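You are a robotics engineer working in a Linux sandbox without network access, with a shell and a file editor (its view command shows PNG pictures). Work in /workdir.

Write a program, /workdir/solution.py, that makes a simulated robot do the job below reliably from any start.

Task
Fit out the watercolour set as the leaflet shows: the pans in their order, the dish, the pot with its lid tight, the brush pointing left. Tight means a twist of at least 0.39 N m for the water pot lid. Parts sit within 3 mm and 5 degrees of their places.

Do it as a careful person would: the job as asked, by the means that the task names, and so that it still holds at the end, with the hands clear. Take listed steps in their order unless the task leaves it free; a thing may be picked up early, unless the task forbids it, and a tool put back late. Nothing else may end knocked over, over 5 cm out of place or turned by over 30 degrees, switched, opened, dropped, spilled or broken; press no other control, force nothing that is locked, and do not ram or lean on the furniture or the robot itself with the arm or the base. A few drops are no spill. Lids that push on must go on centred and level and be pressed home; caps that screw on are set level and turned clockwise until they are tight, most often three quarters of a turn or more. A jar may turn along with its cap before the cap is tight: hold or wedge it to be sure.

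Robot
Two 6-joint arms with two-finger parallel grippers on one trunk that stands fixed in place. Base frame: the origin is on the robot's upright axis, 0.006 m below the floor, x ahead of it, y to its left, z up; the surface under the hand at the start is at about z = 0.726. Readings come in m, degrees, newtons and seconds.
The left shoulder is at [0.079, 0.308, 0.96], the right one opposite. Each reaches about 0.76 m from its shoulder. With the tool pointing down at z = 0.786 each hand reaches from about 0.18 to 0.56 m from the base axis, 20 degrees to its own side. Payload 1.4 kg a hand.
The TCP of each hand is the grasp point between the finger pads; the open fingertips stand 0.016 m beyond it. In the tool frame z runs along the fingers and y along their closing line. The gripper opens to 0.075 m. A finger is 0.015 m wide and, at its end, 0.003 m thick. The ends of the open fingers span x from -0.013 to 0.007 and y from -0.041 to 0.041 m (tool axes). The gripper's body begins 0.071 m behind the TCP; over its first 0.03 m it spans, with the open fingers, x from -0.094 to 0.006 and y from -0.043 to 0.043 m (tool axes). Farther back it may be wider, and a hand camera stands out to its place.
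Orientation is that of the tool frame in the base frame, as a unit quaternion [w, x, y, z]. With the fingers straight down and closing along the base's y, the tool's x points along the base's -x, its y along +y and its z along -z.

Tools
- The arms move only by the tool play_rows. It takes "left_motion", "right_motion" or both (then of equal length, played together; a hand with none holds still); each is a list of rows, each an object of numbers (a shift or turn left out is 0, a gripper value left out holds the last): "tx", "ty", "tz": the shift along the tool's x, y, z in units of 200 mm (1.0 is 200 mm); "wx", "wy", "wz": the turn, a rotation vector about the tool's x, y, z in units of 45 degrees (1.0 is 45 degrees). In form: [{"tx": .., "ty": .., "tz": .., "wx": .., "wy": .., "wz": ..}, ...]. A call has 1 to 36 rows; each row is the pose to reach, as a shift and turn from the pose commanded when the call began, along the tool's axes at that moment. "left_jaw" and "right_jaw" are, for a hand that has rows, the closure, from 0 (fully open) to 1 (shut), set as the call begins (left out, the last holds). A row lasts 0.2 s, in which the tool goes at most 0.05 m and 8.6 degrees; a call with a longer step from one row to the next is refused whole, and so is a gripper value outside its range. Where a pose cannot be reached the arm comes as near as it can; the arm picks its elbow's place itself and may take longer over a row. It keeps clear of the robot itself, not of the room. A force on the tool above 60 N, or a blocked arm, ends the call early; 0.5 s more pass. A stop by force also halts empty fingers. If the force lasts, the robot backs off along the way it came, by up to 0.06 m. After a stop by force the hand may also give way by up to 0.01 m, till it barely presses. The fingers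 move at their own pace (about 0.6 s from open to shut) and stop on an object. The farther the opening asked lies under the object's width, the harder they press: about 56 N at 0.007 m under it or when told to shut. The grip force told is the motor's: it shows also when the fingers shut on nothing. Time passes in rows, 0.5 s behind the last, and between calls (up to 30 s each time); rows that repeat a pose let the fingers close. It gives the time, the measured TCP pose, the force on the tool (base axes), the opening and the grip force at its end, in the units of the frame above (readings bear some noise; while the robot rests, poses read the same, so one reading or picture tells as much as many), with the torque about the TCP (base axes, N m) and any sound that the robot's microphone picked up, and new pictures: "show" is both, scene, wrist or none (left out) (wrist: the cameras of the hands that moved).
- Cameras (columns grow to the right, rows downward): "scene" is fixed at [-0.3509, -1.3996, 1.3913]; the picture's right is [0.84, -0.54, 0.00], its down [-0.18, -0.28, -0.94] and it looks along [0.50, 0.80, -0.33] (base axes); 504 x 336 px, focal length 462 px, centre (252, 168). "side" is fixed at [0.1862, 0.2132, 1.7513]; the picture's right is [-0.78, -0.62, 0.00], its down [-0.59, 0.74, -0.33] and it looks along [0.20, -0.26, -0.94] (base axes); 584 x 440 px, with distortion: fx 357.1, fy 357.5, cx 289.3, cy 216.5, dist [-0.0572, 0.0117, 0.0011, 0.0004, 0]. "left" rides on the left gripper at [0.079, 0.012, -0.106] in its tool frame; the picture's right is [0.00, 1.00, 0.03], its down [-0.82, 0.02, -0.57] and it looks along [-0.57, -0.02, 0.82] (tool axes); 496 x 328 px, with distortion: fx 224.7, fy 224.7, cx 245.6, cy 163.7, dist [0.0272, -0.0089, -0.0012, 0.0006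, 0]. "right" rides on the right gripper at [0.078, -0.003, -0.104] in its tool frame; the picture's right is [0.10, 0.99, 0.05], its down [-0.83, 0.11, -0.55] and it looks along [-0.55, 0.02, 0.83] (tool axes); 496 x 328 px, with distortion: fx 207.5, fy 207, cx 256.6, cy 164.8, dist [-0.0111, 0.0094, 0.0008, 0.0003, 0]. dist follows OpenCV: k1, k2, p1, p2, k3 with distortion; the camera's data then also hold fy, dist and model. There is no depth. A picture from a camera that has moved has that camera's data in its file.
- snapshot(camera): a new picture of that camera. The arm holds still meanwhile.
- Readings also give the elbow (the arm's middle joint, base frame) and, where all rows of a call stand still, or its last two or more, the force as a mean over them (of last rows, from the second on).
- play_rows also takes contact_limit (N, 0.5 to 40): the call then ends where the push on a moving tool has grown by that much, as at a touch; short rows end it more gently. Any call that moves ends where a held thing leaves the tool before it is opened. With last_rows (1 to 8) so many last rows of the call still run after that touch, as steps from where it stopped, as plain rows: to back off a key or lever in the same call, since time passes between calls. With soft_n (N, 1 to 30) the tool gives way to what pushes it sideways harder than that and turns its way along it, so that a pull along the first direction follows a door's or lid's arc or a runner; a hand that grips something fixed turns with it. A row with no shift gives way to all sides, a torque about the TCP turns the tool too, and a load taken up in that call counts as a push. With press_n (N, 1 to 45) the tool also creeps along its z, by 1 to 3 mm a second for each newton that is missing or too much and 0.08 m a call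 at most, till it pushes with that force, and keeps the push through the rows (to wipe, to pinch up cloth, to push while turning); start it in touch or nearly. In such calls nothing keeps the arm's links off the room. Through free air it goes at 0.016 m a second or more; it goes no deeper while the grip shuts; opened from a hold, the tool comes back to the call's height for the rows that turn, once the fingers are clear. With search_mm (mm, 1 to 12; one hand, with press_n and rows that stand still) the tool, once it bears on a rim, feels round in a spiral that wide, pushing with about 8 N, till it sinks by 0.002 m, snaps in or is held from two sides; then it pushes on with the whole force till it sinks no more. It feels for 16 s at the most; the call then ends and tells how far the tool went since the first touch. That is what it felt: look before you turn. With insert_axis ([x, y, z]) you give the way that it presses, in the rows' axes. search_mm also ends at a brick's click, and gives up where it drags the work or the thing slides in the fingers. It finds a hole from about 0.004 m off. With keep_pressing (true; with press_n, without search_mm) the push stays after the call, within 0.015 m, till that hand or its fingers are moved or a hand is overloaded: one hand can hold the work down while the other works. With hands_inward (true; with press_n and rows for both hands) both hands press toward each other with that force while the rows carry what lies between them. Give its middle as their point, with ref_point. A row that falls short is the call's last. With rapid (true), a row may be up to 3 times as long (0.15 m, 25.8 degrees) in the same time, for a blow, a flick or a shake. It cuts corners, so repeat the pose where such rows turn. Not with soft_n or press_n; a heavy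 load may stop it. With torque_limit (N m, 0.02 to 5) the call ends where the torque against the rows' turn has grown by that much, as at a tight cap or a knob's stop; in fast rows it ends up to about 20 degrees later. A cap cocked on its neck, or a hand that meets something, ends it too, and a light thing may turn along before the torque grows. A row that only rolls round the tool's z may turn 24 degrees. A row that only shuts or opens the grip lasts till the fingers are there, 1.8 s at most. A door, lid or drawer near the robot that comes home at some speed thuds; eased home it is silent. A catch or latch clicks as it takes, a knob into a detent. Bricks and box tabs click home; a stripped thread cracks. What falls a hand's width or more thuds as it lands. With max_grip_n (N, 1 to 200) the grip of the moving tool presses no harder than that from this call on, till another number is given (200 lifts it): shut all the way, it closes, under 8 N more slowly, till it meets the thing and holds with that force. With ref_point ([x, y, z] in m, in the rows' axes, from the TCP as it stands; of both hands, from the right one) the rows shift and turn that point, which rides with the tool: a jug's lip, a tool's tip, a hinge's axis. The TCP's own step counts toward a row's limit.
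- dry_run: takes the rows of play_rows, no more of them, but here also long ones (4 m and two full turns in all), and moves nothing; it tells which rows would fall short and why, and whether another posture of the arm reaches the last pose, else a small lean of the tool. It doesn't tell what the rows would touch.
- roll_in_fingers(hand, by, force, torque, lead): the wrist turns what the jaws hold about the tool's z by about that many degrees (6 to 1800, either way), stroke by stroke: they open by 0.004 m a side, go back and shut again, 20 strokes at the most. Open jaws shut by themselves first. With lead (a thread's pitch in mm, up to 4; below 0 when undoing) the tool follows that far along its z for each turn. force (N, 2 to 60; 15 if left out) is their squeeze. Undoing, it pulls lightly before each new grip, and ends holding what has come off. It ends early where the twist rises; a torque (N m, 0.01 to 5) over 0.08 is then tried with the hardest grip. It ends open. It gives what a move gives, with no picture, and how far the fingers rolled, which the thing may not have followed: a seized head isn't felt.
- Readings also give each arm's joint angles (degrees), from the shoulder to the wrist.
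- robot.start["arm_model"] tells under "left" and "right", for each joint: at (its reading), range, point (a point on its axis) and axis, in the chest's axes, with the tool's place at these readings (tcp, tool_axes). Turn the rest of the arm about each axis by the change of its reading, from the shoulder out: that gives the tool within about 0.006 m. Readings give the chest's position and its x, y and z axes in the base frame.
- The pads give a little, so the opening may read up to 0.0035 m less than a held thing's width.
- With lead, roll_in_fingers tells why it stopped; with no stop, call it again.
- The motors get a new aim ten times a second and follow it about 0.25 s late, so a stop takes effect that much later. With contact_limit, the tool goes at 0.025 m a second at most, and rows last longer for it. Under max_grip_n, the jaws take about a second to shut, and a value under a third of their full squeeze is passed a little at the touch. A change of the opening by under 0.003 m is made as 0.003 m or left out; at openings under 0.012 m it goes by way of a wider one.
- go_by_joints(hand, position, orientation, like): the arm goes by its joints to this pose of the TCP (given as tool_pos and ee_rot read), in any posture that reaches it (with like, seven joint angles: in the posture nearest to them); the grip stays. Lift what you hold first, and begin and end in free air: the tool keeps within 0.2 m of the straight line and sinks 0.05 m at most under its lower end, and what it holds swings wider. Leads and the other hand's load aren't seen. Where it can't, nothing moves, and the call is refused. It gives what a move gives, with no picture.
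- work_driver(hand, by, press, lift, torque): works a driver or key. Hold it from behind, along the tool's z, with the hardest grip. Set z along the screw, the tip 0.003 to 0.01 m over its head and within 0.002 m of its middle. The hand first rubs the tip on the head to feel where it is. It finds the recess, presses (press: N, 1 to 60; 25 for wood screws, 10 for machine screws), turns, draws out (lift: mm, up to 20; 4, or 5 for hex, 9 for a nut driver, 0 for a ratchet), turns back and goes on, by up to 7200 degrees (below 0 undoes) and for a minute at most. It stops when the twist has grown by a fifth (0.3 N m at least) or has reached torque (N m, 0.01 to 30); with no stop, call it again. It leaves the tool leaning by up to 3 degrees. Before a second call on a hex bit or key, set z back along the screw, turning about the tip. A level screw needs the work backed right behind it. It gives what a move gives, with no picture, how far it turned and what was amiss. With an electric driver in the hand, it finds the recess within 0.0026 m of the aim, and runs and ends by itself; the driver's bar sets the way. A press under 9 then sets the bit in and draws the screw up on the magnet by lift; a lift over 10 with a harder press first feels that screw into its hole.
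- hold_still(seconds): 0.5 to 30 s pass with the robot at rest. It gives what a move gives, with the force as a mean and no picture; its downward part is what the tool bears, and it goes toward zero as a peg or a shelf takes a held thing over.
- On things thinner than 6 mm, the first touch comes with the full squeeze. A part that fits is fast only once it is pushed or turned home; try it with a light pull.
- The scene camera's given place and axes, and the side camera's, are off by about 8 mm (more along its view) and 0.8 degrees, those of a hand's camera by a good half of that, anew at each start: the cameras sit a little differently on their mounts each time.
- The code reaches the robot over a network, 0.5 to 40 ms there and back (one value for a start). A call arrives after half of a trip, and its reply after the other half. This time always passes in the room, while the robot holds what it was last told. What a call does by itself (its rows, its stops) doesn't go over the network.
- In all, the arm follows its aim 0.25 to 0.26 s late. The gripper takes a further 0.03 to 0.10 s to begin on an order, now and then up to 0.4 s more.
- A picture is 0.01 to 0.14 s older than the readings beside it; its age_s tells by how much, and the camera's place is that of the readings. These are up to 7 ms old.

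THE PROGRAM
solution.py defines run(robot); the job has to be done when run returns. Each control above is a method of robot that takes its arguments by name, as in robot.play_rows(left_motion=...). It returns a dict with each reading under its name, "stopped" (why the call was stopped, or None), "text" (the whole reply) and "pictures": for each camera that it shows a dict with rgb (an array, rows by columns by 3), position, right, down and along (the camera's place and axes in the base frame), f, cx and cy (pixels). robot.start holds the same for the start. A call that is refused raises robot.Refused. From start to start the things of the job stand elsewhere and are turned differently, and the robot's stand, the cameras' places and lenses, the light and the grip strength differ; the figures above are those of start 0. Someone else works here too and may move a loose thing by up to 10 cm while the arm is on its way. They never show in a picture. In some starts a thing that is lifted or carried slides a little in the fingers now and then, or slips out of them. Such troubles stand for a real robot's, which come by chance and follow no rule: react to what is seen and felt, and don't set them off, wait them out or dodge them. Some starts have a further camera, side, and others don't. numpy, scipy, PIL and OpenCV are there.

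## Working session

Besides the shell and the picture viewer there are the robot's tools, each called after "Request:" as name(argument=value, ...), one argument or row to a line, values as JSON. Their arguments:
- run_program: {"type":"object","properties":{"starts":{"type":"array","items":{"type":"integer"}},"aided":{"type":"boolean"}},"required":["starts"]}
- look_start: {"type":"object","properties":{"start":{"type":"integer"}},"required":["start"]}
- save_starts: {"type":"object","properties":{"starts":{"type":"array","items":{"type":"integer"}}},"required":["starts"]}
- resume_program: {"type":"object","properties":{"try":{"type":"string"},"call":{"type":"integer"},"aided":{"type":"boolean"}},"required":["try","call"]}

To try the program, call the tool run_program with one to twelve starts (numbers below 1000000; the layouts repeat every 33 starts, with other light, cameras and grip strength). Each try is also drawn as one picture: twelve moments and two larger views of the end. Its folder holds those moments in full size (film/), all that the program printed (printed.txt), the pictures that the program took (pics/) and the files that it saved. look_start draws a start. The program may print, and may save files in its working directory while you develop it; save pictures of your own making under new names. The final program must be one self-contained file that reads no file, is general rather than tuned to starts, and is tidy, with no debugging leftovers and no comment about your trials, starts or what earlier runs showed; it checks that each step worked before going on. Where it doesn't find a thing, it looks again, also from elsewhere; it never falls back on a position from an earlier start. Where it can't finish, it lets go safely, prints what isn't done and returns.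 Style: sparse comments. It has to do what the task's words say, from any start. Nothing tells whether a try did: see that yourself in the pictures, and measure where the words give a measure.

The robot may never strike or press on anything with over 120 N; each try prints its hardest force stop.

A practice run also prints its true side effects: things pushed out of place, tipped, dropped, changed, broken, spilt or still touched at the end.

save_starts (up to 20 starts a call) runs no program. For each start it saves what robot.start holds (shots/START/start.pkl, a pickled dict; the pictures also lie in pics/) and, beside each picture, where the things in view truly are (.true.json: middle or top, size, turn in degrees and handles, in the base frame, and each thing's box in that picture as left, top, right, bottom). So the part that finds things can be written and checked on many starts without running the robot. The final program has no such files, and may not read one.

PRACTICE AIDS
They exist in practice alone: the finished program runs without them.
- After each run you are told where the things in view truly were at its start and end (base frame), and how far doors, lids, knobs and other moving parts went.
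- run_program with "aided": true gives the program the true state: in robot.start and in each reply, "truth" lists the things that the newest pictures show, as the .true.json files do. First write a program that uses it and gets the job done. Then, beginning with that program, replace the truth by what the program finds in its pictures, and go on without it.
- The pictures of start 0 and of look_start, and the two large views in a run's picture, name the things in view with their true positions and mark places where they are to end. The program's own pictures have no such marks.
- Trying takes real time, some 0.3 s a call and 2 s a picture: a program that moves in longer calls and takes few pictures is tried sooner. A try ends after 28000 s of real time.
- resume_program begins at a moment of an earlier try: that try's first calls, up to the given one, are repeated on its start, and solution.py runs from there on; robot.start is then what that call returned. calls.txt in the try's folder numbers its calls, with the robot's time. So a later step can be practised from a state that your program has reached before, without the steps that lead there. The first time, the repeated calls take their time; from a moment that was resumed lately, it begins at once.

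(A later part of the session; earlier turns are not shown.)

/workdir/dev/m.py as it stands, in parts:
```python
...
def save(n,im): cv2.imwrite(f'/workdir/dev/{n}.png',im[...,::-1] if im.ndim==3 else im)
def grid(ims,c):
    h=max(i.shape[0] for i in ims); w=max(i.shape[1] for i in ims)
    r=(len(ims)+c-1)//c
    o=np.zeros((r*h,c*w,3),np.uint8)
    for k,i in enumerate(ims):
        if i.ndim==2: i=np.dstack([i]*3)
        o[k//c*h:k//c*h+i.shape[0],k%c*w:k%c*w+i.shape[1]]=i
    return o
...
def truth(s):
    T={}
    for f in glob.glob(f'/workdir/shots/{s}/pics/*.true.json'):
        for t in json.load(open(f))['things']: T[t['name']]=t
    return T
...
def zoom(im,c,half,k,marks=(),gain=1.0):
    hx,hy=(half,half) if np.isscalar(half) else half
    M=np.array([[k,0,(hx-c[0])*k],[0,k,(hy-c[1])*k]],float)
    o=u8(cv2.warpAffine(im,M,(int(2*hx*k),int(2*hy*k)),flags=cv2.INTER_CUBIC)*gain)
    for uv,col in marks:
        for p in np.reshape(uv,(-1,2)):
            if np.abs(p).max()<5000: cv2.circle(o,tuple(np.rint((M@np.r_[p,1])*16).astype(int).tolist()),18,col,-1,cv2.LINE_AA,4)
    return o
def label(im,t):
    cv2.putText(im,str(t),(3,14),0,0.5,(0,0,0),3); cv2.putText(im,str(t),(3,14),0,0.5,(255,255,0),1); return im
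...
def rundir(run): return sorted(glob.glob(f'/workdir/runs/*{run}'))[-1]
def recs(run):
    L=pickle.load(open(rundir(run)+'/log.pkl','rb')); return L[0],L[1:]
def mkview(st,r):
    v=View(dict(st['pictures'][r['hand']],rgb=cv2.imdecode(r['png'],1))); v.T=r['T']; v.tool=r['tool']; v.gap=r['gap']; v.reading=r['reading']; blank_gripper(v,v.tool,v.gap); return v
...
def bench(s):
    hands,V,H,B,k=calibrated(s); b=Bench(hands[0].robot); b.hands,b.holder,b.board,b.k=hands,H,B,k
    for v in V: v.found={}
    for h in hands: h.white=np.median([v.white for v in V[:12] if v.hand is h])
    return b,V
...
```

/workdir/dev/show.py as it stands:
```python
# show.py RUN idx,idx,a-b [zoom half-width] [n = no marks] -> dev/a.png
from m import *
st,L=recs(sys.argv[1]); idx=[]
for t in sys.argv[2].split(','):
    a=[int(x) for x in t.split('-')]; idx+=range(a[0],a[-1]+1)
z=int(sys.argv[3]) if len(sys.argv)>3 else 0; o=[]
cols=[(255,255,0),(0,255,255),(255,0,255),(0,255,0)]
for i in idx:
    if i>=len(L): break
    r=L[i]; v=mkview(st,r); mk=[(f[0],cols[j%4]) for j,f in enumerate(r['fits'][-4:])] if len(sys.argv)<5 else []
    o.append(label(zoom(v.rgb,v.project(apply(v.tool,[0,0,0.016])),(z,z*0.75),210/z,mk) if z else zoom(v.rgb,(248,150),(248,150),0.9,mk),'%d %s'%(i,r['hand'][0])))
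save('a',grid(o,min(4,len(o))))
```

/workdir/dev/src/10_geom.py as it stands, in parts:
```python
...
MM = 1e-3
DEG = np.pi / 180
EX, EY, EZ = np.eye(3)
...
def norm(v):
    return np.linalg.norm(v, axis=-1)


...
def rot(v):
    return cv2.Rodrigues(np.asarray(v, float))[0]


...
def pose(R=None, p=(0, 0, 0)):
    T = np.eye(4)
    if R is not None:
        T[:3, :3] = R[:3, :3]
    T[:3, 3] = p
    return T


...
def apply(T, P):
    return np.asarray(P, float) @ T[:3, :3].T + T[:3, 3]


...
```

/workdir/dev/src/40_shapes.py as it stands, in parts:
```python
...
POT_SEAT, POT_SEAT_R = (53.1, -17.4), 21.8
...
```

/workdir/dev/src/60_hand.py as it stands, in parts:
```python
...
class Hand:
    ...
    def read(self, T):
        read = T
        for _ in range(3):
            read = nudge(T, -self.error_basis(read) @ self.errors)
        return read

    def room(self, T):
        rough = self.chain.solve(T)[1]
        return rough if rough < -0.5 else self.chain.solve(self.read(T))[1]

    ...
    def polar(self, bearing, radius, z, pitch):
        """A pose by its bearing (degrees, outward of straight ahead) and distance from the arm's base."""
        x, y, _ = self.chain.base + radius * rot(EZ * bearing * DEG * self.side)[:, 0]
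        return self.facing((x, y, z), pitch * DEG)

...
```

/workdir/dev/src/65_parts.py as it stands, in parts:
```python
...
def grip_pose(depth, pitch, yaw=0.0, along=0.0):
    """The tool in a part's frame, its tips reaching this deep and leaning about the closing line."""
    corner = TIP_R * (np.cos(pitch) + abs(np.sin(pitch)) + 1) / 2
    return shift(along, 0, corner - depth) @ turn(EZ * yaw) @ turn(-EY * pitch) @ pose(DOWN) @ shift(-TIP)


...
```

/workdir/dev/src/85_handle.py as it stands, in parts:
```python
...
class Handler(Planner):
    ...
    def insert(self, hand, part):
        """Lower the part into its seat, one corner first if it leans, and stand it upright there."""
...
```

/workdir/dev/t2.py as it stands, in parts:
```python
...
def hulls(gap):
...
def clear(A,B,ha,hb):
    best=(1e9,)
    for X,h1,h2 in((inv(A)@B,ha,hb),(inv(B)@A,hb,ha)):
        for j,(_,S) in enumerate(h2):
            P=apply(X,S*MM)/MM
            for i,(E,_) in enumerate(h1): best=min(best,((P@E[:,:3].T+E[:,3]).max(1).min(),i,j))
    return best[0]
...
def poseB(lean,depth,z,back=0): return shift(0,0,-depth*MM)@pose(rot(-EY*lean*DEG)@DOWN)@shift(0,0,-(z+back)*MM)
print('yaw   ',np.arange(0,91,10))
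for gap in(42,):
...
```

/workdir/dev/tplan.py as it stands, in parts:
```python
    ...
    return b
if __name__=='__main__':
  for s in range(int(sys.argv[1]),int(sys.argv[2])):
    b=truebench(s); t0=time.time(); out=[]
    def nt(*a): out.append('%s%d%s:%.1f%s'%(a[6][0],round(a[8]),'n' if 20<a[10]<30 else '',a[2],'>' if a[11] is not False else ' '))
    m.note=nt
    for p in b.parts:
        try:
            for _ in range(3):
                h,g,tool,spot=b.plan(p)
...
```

View /workdir/dev/a.png

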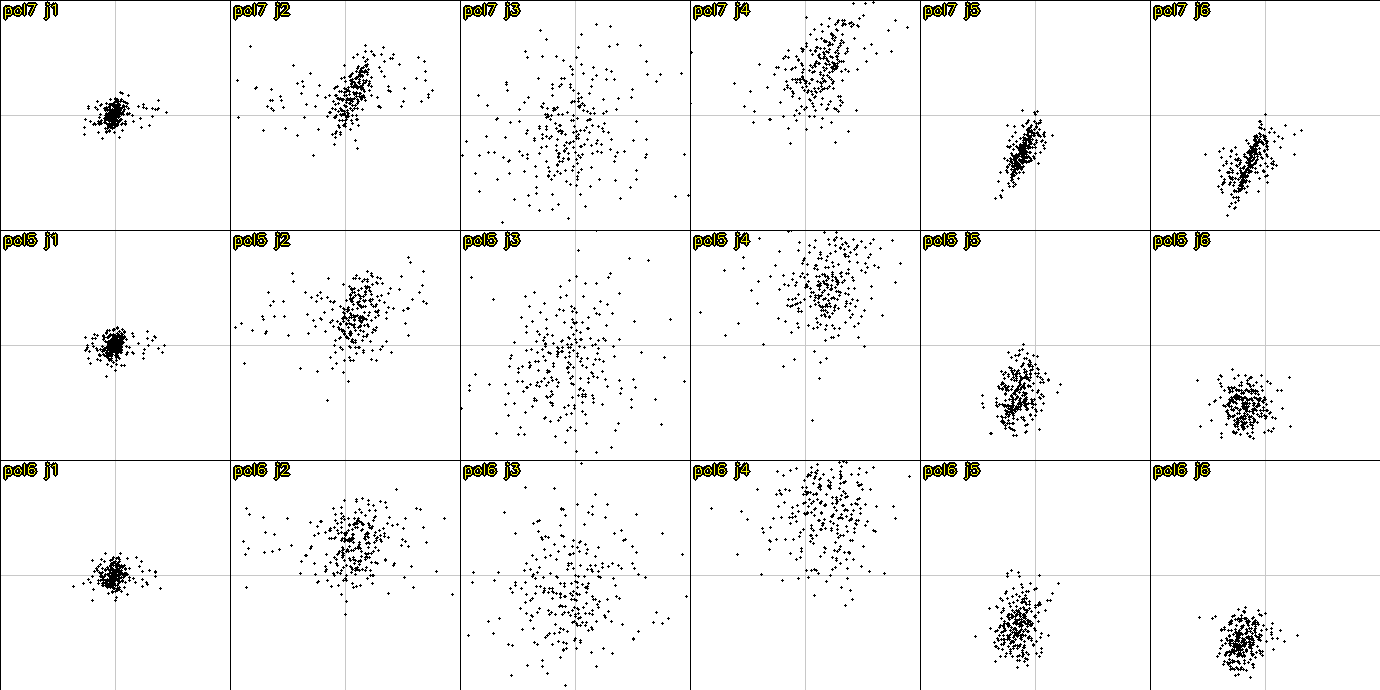

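```bash
cd /workdir/dev && for s in 0 3 6; do echo == $s; awk '/plan pot/{f=1} /HOME pot/{print; exit} f' ../runs/018_start$s/notes.txt | grep -v "reach\|holder" | cut -c1-100 | awk '/gap/{g=1} g' | grep -v " pot 0.* loose" | head -18; done; python3 show.py 018_start0 42,43,44,45,46,47,50,53 80
```

```text
== 0
#43 gap 39.2 40.9
#44 corner [-0. -0.] 0
#46 AT [-0.25 0.3 6.04 -0.01 -0.04 -0.06] slack 1.96 F [-0.4, -0.4, 2.1]
#47 AT [-0.41 -0.26 -2.44 -0.06 -0.19 -0.21] slack 3.36 F [-2.7, -1.2, 0.5]
#48 AT [ 0.57 -0.63 -7.43 -0.14 -0.25 -0.32] slack 2.21 F [-1.9, -0.4, 2.4]
#49 AT [ 1.4 0.31 -13.54 -0.43 -0.06 -0.39] slack 3.52 F [-7.4, -2.9, 1.0]
#50 HOME pot 0.0602 -0.958 0.0472 [-0.54 -0.04 0.79]
== 3
#42 gap 40.3 41.5
#43 corner [-0. -0.] 0
#45 AT [ 2.83 1.25 4.68 0.01 -0.5 0.17] slack 3.29 F [-5.4, -3.2, 0.5]
#46 AT [ 0.55 1.46 4.73 0.2 -0.06 -0.1 ] slack 3.21 F [-1.5, -1.2, 0.0]
#47 AT [-1.81 -0.32 5.44 0.14 0.25 -0.31] slack 3.14 F [-5.1, -4.1, 0.7]
#48 AT [-1.81 -0.3 5.5 0.11 0.24 -0.31] slack 2.68 F [0.7, 0.6, 0.3]
#49 AT [ 1.75 2.77 1.94 0.13 0.01 -0.2 ] slack 5 F [3.4, 2.2, -0.9]
#50 AT [-2.37 -0.01 4.43 -0.21 0.49 -0.24] slack 5.64 F [-1.9, -1.4, -1.4]
#51 AT [-1.05 0.27 5.87 -0.06 0.1 -0.14] slack 5.1 F [-1.9, -1.7, -0.9]
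#52 AT [ 0.3 -0.4 2.85 0.18 -0.04 0.1 ] slack 1.57 F [-0.4, -1.0, 1.3]
#53 AT [ 0.49 -0.54 -2.32 0.24 0.15 0.18] slack 1.9 F [0.6, -0.4, 2.3]
#54 AT [ 0.59 -1.31 -7.09 0.24 0.03 0.18] slack 2.16 F [-1.1, -0.5, 2.2]
#55 AT [ 0.46 -1.01 -12.4 0.18 0.21 0.12] slack 2.63 F [0.1, 0.5, 2.5]
#56 HOME pot 0.484 -2.62 0.375 [ 0.76 -1.69 1.91]
== 6
#47 gap 42.6 43.8
#48 corner [-0. -0.] 0
#50 AT [0.81 1.04 6.23 0.16 0.01 0.08] slack 7.44 F [5.8, 3.7, -1.7]
#51 AT [-1.11 0.14 7.45 0.04 0.32 0.07] slack 5.49 F [-4.8, -4.0, -0.3]
#52 AT [-2. -0.34 7.05 -0.13 0.47 0.09] slack 3.72 F [-5.9, -5.6, -0.4]
#53 AT [-2.21 -0.88 6.19 -0.15 0.42 0.06] slack 3.13 F [-0.2, -0.8, 1.4]
#54 AT [ 0.05 0.15 3.55 0.03 -0.08 0.07] slack 4.22 F [-7.0, -5.2, 0.1]
#55 AT [ 2.57 1.28 0.14 0.28 -0.52 0.1 ] slack 3.2 F [0.7, -0.7, 0.3]
#56 AT [ 0.96 -0.67 -3.76 -0.08 -0.07 0.19] slack 3.5 F [6.8, 4.4, 5.1]
#57 AT [ 0.98 -0.65 -3.78 -0.02 -0.17 0.18] slack -1.75 F [2.2, 1.7, 9.9]
#58 AT [ 0.96 -0.47 -3.92 0. -0.16 0.16] slack -2.39 F [3.6, 2.9, 11.1]
#59 AT [ 0.99 -0.43 -3.95 0.01 -0.19 0.17] slack -2.23 F [-5.0, -4.0, 8.7]
#60 AT [ 0.9 -0.13 -4.33 -0. -0.01 0.12] slack -2.07 F [-3.9, -3.4, 8.6]
#61 AT [ 1.05 0.01 -4.35 0.1 -0.29 0.13] slack -2.38 F [-6.0, -5.1, 7.9]
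#62 AT [ 1.05 0.08 -4.38 0.13 -0.25 -0.12] slack -2.69 F [-3.9, -3.6, 8.2]
#63 AT [ 0.94 0.41 -4.54 0.1 0.08 -0.22] slack -2 F [-5.1, -3.3, 10.6]
#64 pot 1 93 [-0.32 1.43 2.8 0. -0. 0. ] loose 0.00321 0.48
#64 HOME pot 0.655 -0.167 0.203 [-0.61 0.09 0.28]
```

View /workdir/dev/a.png

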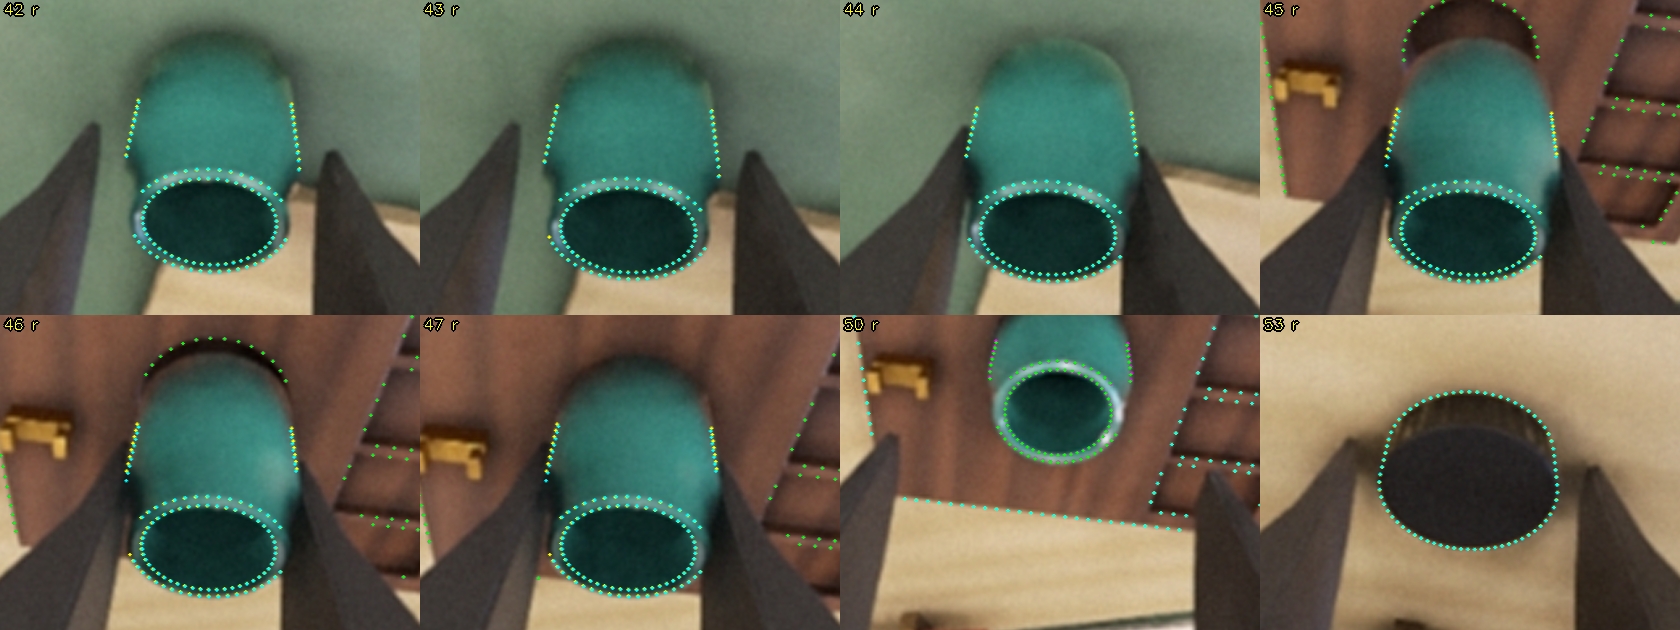

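```bash
cd /workdir/dev && python3 - <<'E'
s=open('t2.py').read()
s=s[:s.index("print('yaw")]+'''
if __name__=='__main__':
  print('yaw          ',np.arange(0,181,15))
  hb=hulls(42)
  for lean,depth,z in((90,47,9),(100,46,9),(110,45,9),(120,44,9),(130,43,9)):
    for pitch in(0,10,20,35,45):
      print(lean,depth,z,'%2d'%pitch,np.array([clear(grip_pose(9*MM,pitch*DEG,y*DEG),poseB(lean,depth,z),ha,hb) for y in range(0,181,15)]).round().astype(int))
'''
open('t2.py','w').write(s)
E
python3 t2.py; python3 - <<'E'
import sys; sys.path.insert(0,'/workdir/dev')
from m import *
b,V=bench(0); h=b.hands[0]; print(h.chain.limits/DEG, h.chain.base)
for s in range(20):
    t=truth(s)['walnut paint holder']; H=pose(rot(EZ*t['yaw']*DEG),t['centre']); p=apply(H,np.r_[POT_SEAT,0]*MM)
    print(s,[round(norm(p[:2]-h.chain.base[:2]),2) for h in b.hands],end='; ')
print()
for pitch in(85,95,105,115):
    print(pitch,[[round(h.room(h.polar(-30,r,z,pitch))/DEG) for r in(.4,.5,.6)] for z in(.87,.92,.97)])
for pitch in(-20,-10,0,15,30):
    print(pitch,[[round(h.room(h.polar(-30,r,z,pitch))/DEG) for r in(.25,.35,.45)] for z in(.9,.95,1.0)])
E
```

```text
yaw           [  0  15  30  45  60  75  90 105 120 135 150 165 180]
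90 47 9  0 [ 7  4  3  3  3  2  0 -3 -9 -9 -8 -7 -9]
90 47 9 10 [ 9  5  2  3  3  3  2  1 -1  0  3 -1  2]
90 47 9 20 [10  5  2  3  3  4  4  4  3  2  3  5 10]
90 47 9 35 [-7 -5 -3  3  3  2  2  3  3  3  3  6 11]
90 47 9 45 [-23 -13  -8  -2  -5  -2   0   2   3   3   4   7  12]
100 46 9  0 [11  8  7  6  6  6  7  6  5  2  5  3  6]
100 46 9 10 [12  8  7  6  6  7  8  8  6  7  7 10 15]
100 46 9 20 [12  8  6  6  7  8  9  8  6  7  8 11 15]
100 46 9 35 [ 5  2  4  6  7  8  9  8  6  6  9 12 16]
100 46 9 45 [ -7 -10  -3   6   7   7   8   7   7   6   8  12  17]
110 45 9  0 [13 11 10 10 10 10 11 10 10 10 11 14 18]
110 45 9 10 [13 11  9 10 10 11 13 10 10 11 11 14 19]
110 45 9 20 [14 12  9 10 10 11 13 11  9 11 12 16 19]
110 45 9 35 [16 13 10 10 10 12 13 11 10  9 12 17 21]
110 45 9 45 [ 1 -2  3  9 10 12 13 11  9 10 11 14 18]
120 44 9  0 [17 15 14 14 14 15 15 14 14 14 15 18 20]
120 44 9 10 [17 14 12 14 14 15 16 12 14 15 16 19 22]
120 44 9 20 [17 13 12 14 14 15 16 14 13 15 17 20 23]
120 44 9 35 [16 15 12 12 14 15 17 14 13 13 15 17 20]
120 44 9 45 [15 11 11 11 14 14 17 14 13 11 13 16 18]
130 43 9  0 [20 18 17 18 18 18 17 18 18 18 19 20 22]
130 43 9 10 [18 16 15 17 19 19 19 16 17 19 21 22 24]
130 43 9 20 [17 16 15 17 18 18 18 15 16 18 20 22 24]
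130 43 9 35 [18 15 14 14 17 18 19 18 14 14 16 18 20]
130 43 9 45 [18 17 15 14 17 18 20 18 15 14 15 16 18]
[[-148.  173.]
 [ -88.  118.]
 [   2.  175.]
 [ -88.   88.]
 [   2.  178.]
 [-118.  118.]] [0.06  0.3   0.919]
0 [np.float64(0.61), np.float64(0.46)]; 1 [np.float64(0.54), np.float64(0.29)]; 2 [np.float64(0.54), np.float64(0.38)]; 3 [np.float64(0.5), np.float64(0.41)]; 4 [np.float64(0.52), np.float64(0.47)]; 5 [np.float64(0.46), np.float64(0.54)]; 6 [np.float64(0.52), np.float64(0.45)]; 7 [np.float64(0.39), np.float64(0.44)]; 8 [np.float64(0.52), np.float64(0.34)]; 9 [np.float64(0.59), np.float64(0.55)]; 10 [np.float64(0.59), np.float64(0.64)]; 11 [np.float64(0.51), np.float64(0.56)]; 12 [np.float64(0.44), np.float64(0.45)]; 13 [np.float64(0.61), np.float64(0.38)]; 14 [np.float64(0.47), np.float64(0.45)]; 15 [np.float64(0.49), np.float64(0.49)]; 16 [np.float64(0.49), np.float64(0.5)]; 17 [np.float64(0.63), np.float64(0.48)]; 18 [np.float64(0.54), np.float64(0.53)]; 19 [np.float64(0.51), np.float64(0.56)]; 
85 [[-9, 9, 25], [10, 20, 33], [19, 33, 42]]
95 [[-34, -11, 8], [-18, -1, 15], [3, 12, 24]]
105 [[-53, -28, -8], [-42, -20, -2], [-25, -9, 6]]
115 [[-66, -41, -20], [-60, -35, -15], [-48, -27, -9]]
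-20 [[11, -5, -41], [1, -17, -53], [-10, -37, -67]]
-10 [[21, 10, -20], [10, -1, -31], [-1, -15, -47]]
0 [[30, 23, 1], [19, 12, -14], [8, 0, -26]]
15 [[45, 43, 33], [33, 32, 21], [22, 21, 7]]
30 [[34, 54, 58], [44, 52, 48], [36, 41, 36]]
```

```bash
cd /workdir/dev && grep -h "foot" ../runs/018_start{0,3,6}/notes.txt | cut -c1-70 | awk 'NR%2' | head -20; cat > t.py <<'E'
from m import *
o=[]
for s in(0,3,6):
    st,L=recs('018_start%d'%s); idx=[int(l[1:].split()[0]) for l in open(rundir('018_start%d'%s)+'/notes.txt') if ' foot ' in l]
    for i in (idx[0],idx[1],idx[len(idx)//2],idx[-1]):
        r=L[i]; v=mkview(st,r); f=r['fits'][-1]
        o.append(label(zoom(v.rgb,f[0].mean(0),(90,70),2.2,[(f[0][::2],(255,255,0))]),'%d %d'%(s,i)))
save('a',grid(o,4))
E
python3 t.py
```

```text
#94 foot 0.985 64 [ 1.17 -5.89 -2.45 -0.18 0.15 0. ]
#96 foot 0.879 58 [ 0.14 -0.4 0.13 0.03 0.06 -0. ]
#90 foot 0.692 45 [ 1.27 -13.26 12.2 -0.13 -1.08 0.01]
#92 foot 0.569 37 [ 0.65 -1.17 1.34 -0.67 -0.17 -0.02]
#94 foot 0.288 19 [ 3.71 -0.47 -8.27 0.26 -0.01 0.01]
#100 foot 0.954 62 [-2.57 6.49 -2.17 0.52 -0.22 -0. ]
#102 foot 0.879 58 [ 0.84 0.23 -0.24 -0.03 0.08 0. ]
#104 foot 0.385 25 [ 4.06 4.63 -1.87 -0.17 0.24 0. ]
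```

View /workdir/dev/a.png

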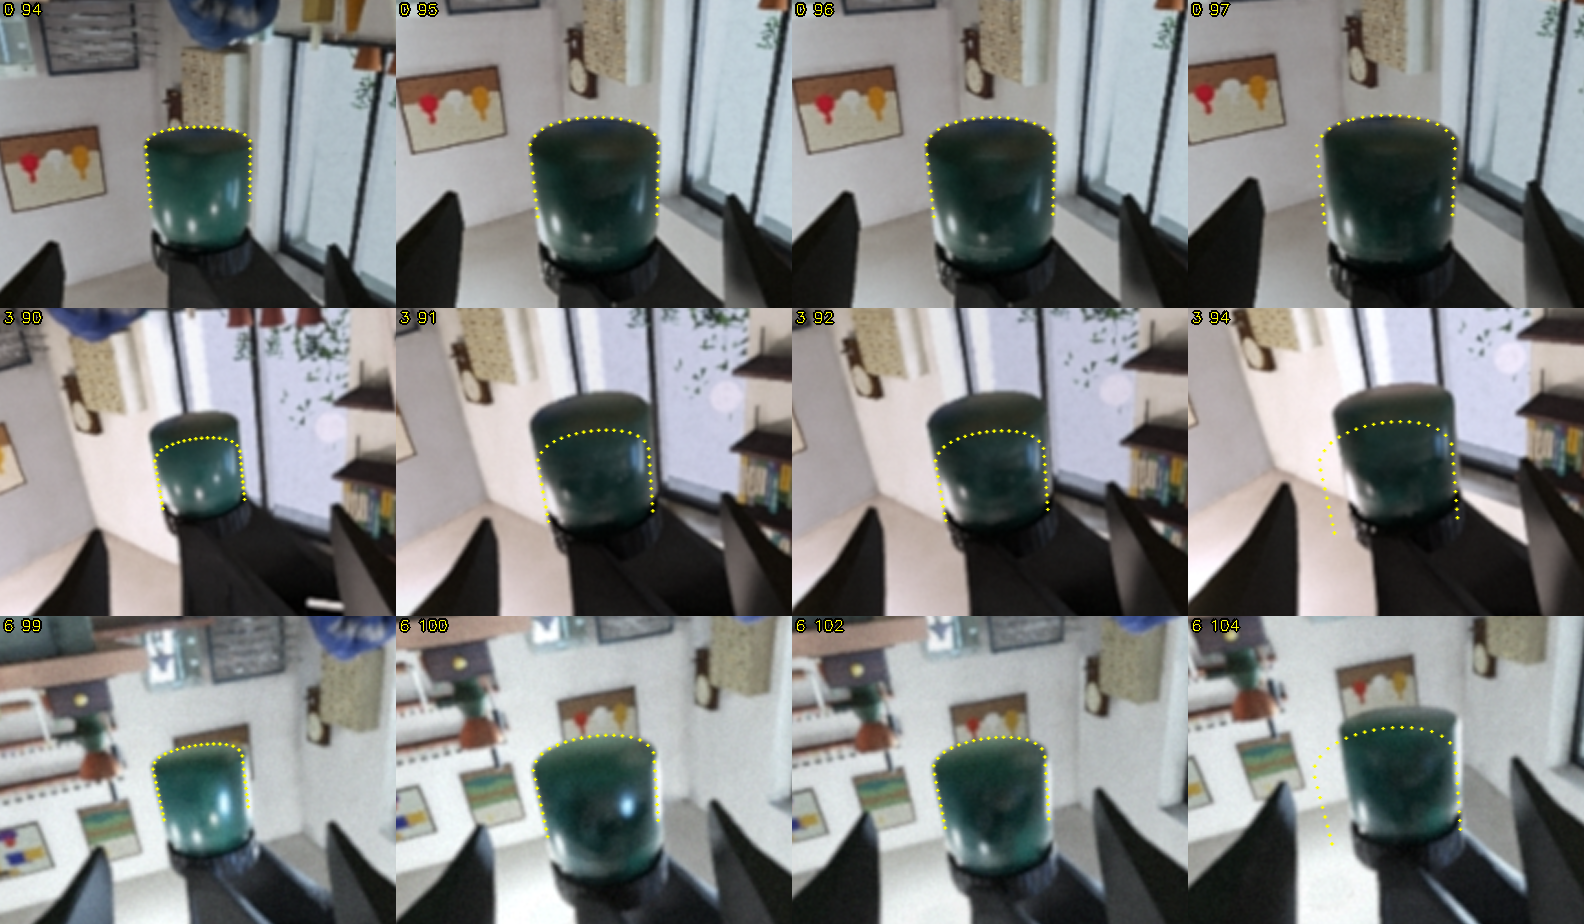

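```bash
cd /workdir/dev && cat > t.py <<'E'
from m import *
o=[]
for s in(0,1,3,6,10):
    st,L=recs('018_start%d'%s); N=open(rundir('018_start%d'%s)+'/notes.txt').read().split('\n')
    f=lambda t:[int(l[1:].split()[0]) for l in N if t in l]
    idx=f('HOME lid')[:1]+f('left behind')[:1]
    if idx: idx.insert(1,idx[0]+3)
    for i in idx:
        r=L[i]; v=mkview(st,r); ff=[x for x in r['fits'] if 40<len(x[0])<=72]
        if ff: o.append(label(zoom(v.rgb,ff[-1][0].mean(0)-[0,15],(70,65),2.2,[(ff[-1][0][::2],(255,255,0))],1.5),'%d %d'%(s,i)))
save('a',grid(o,5))
E
python3 t.py
```

```text
(no output)
```

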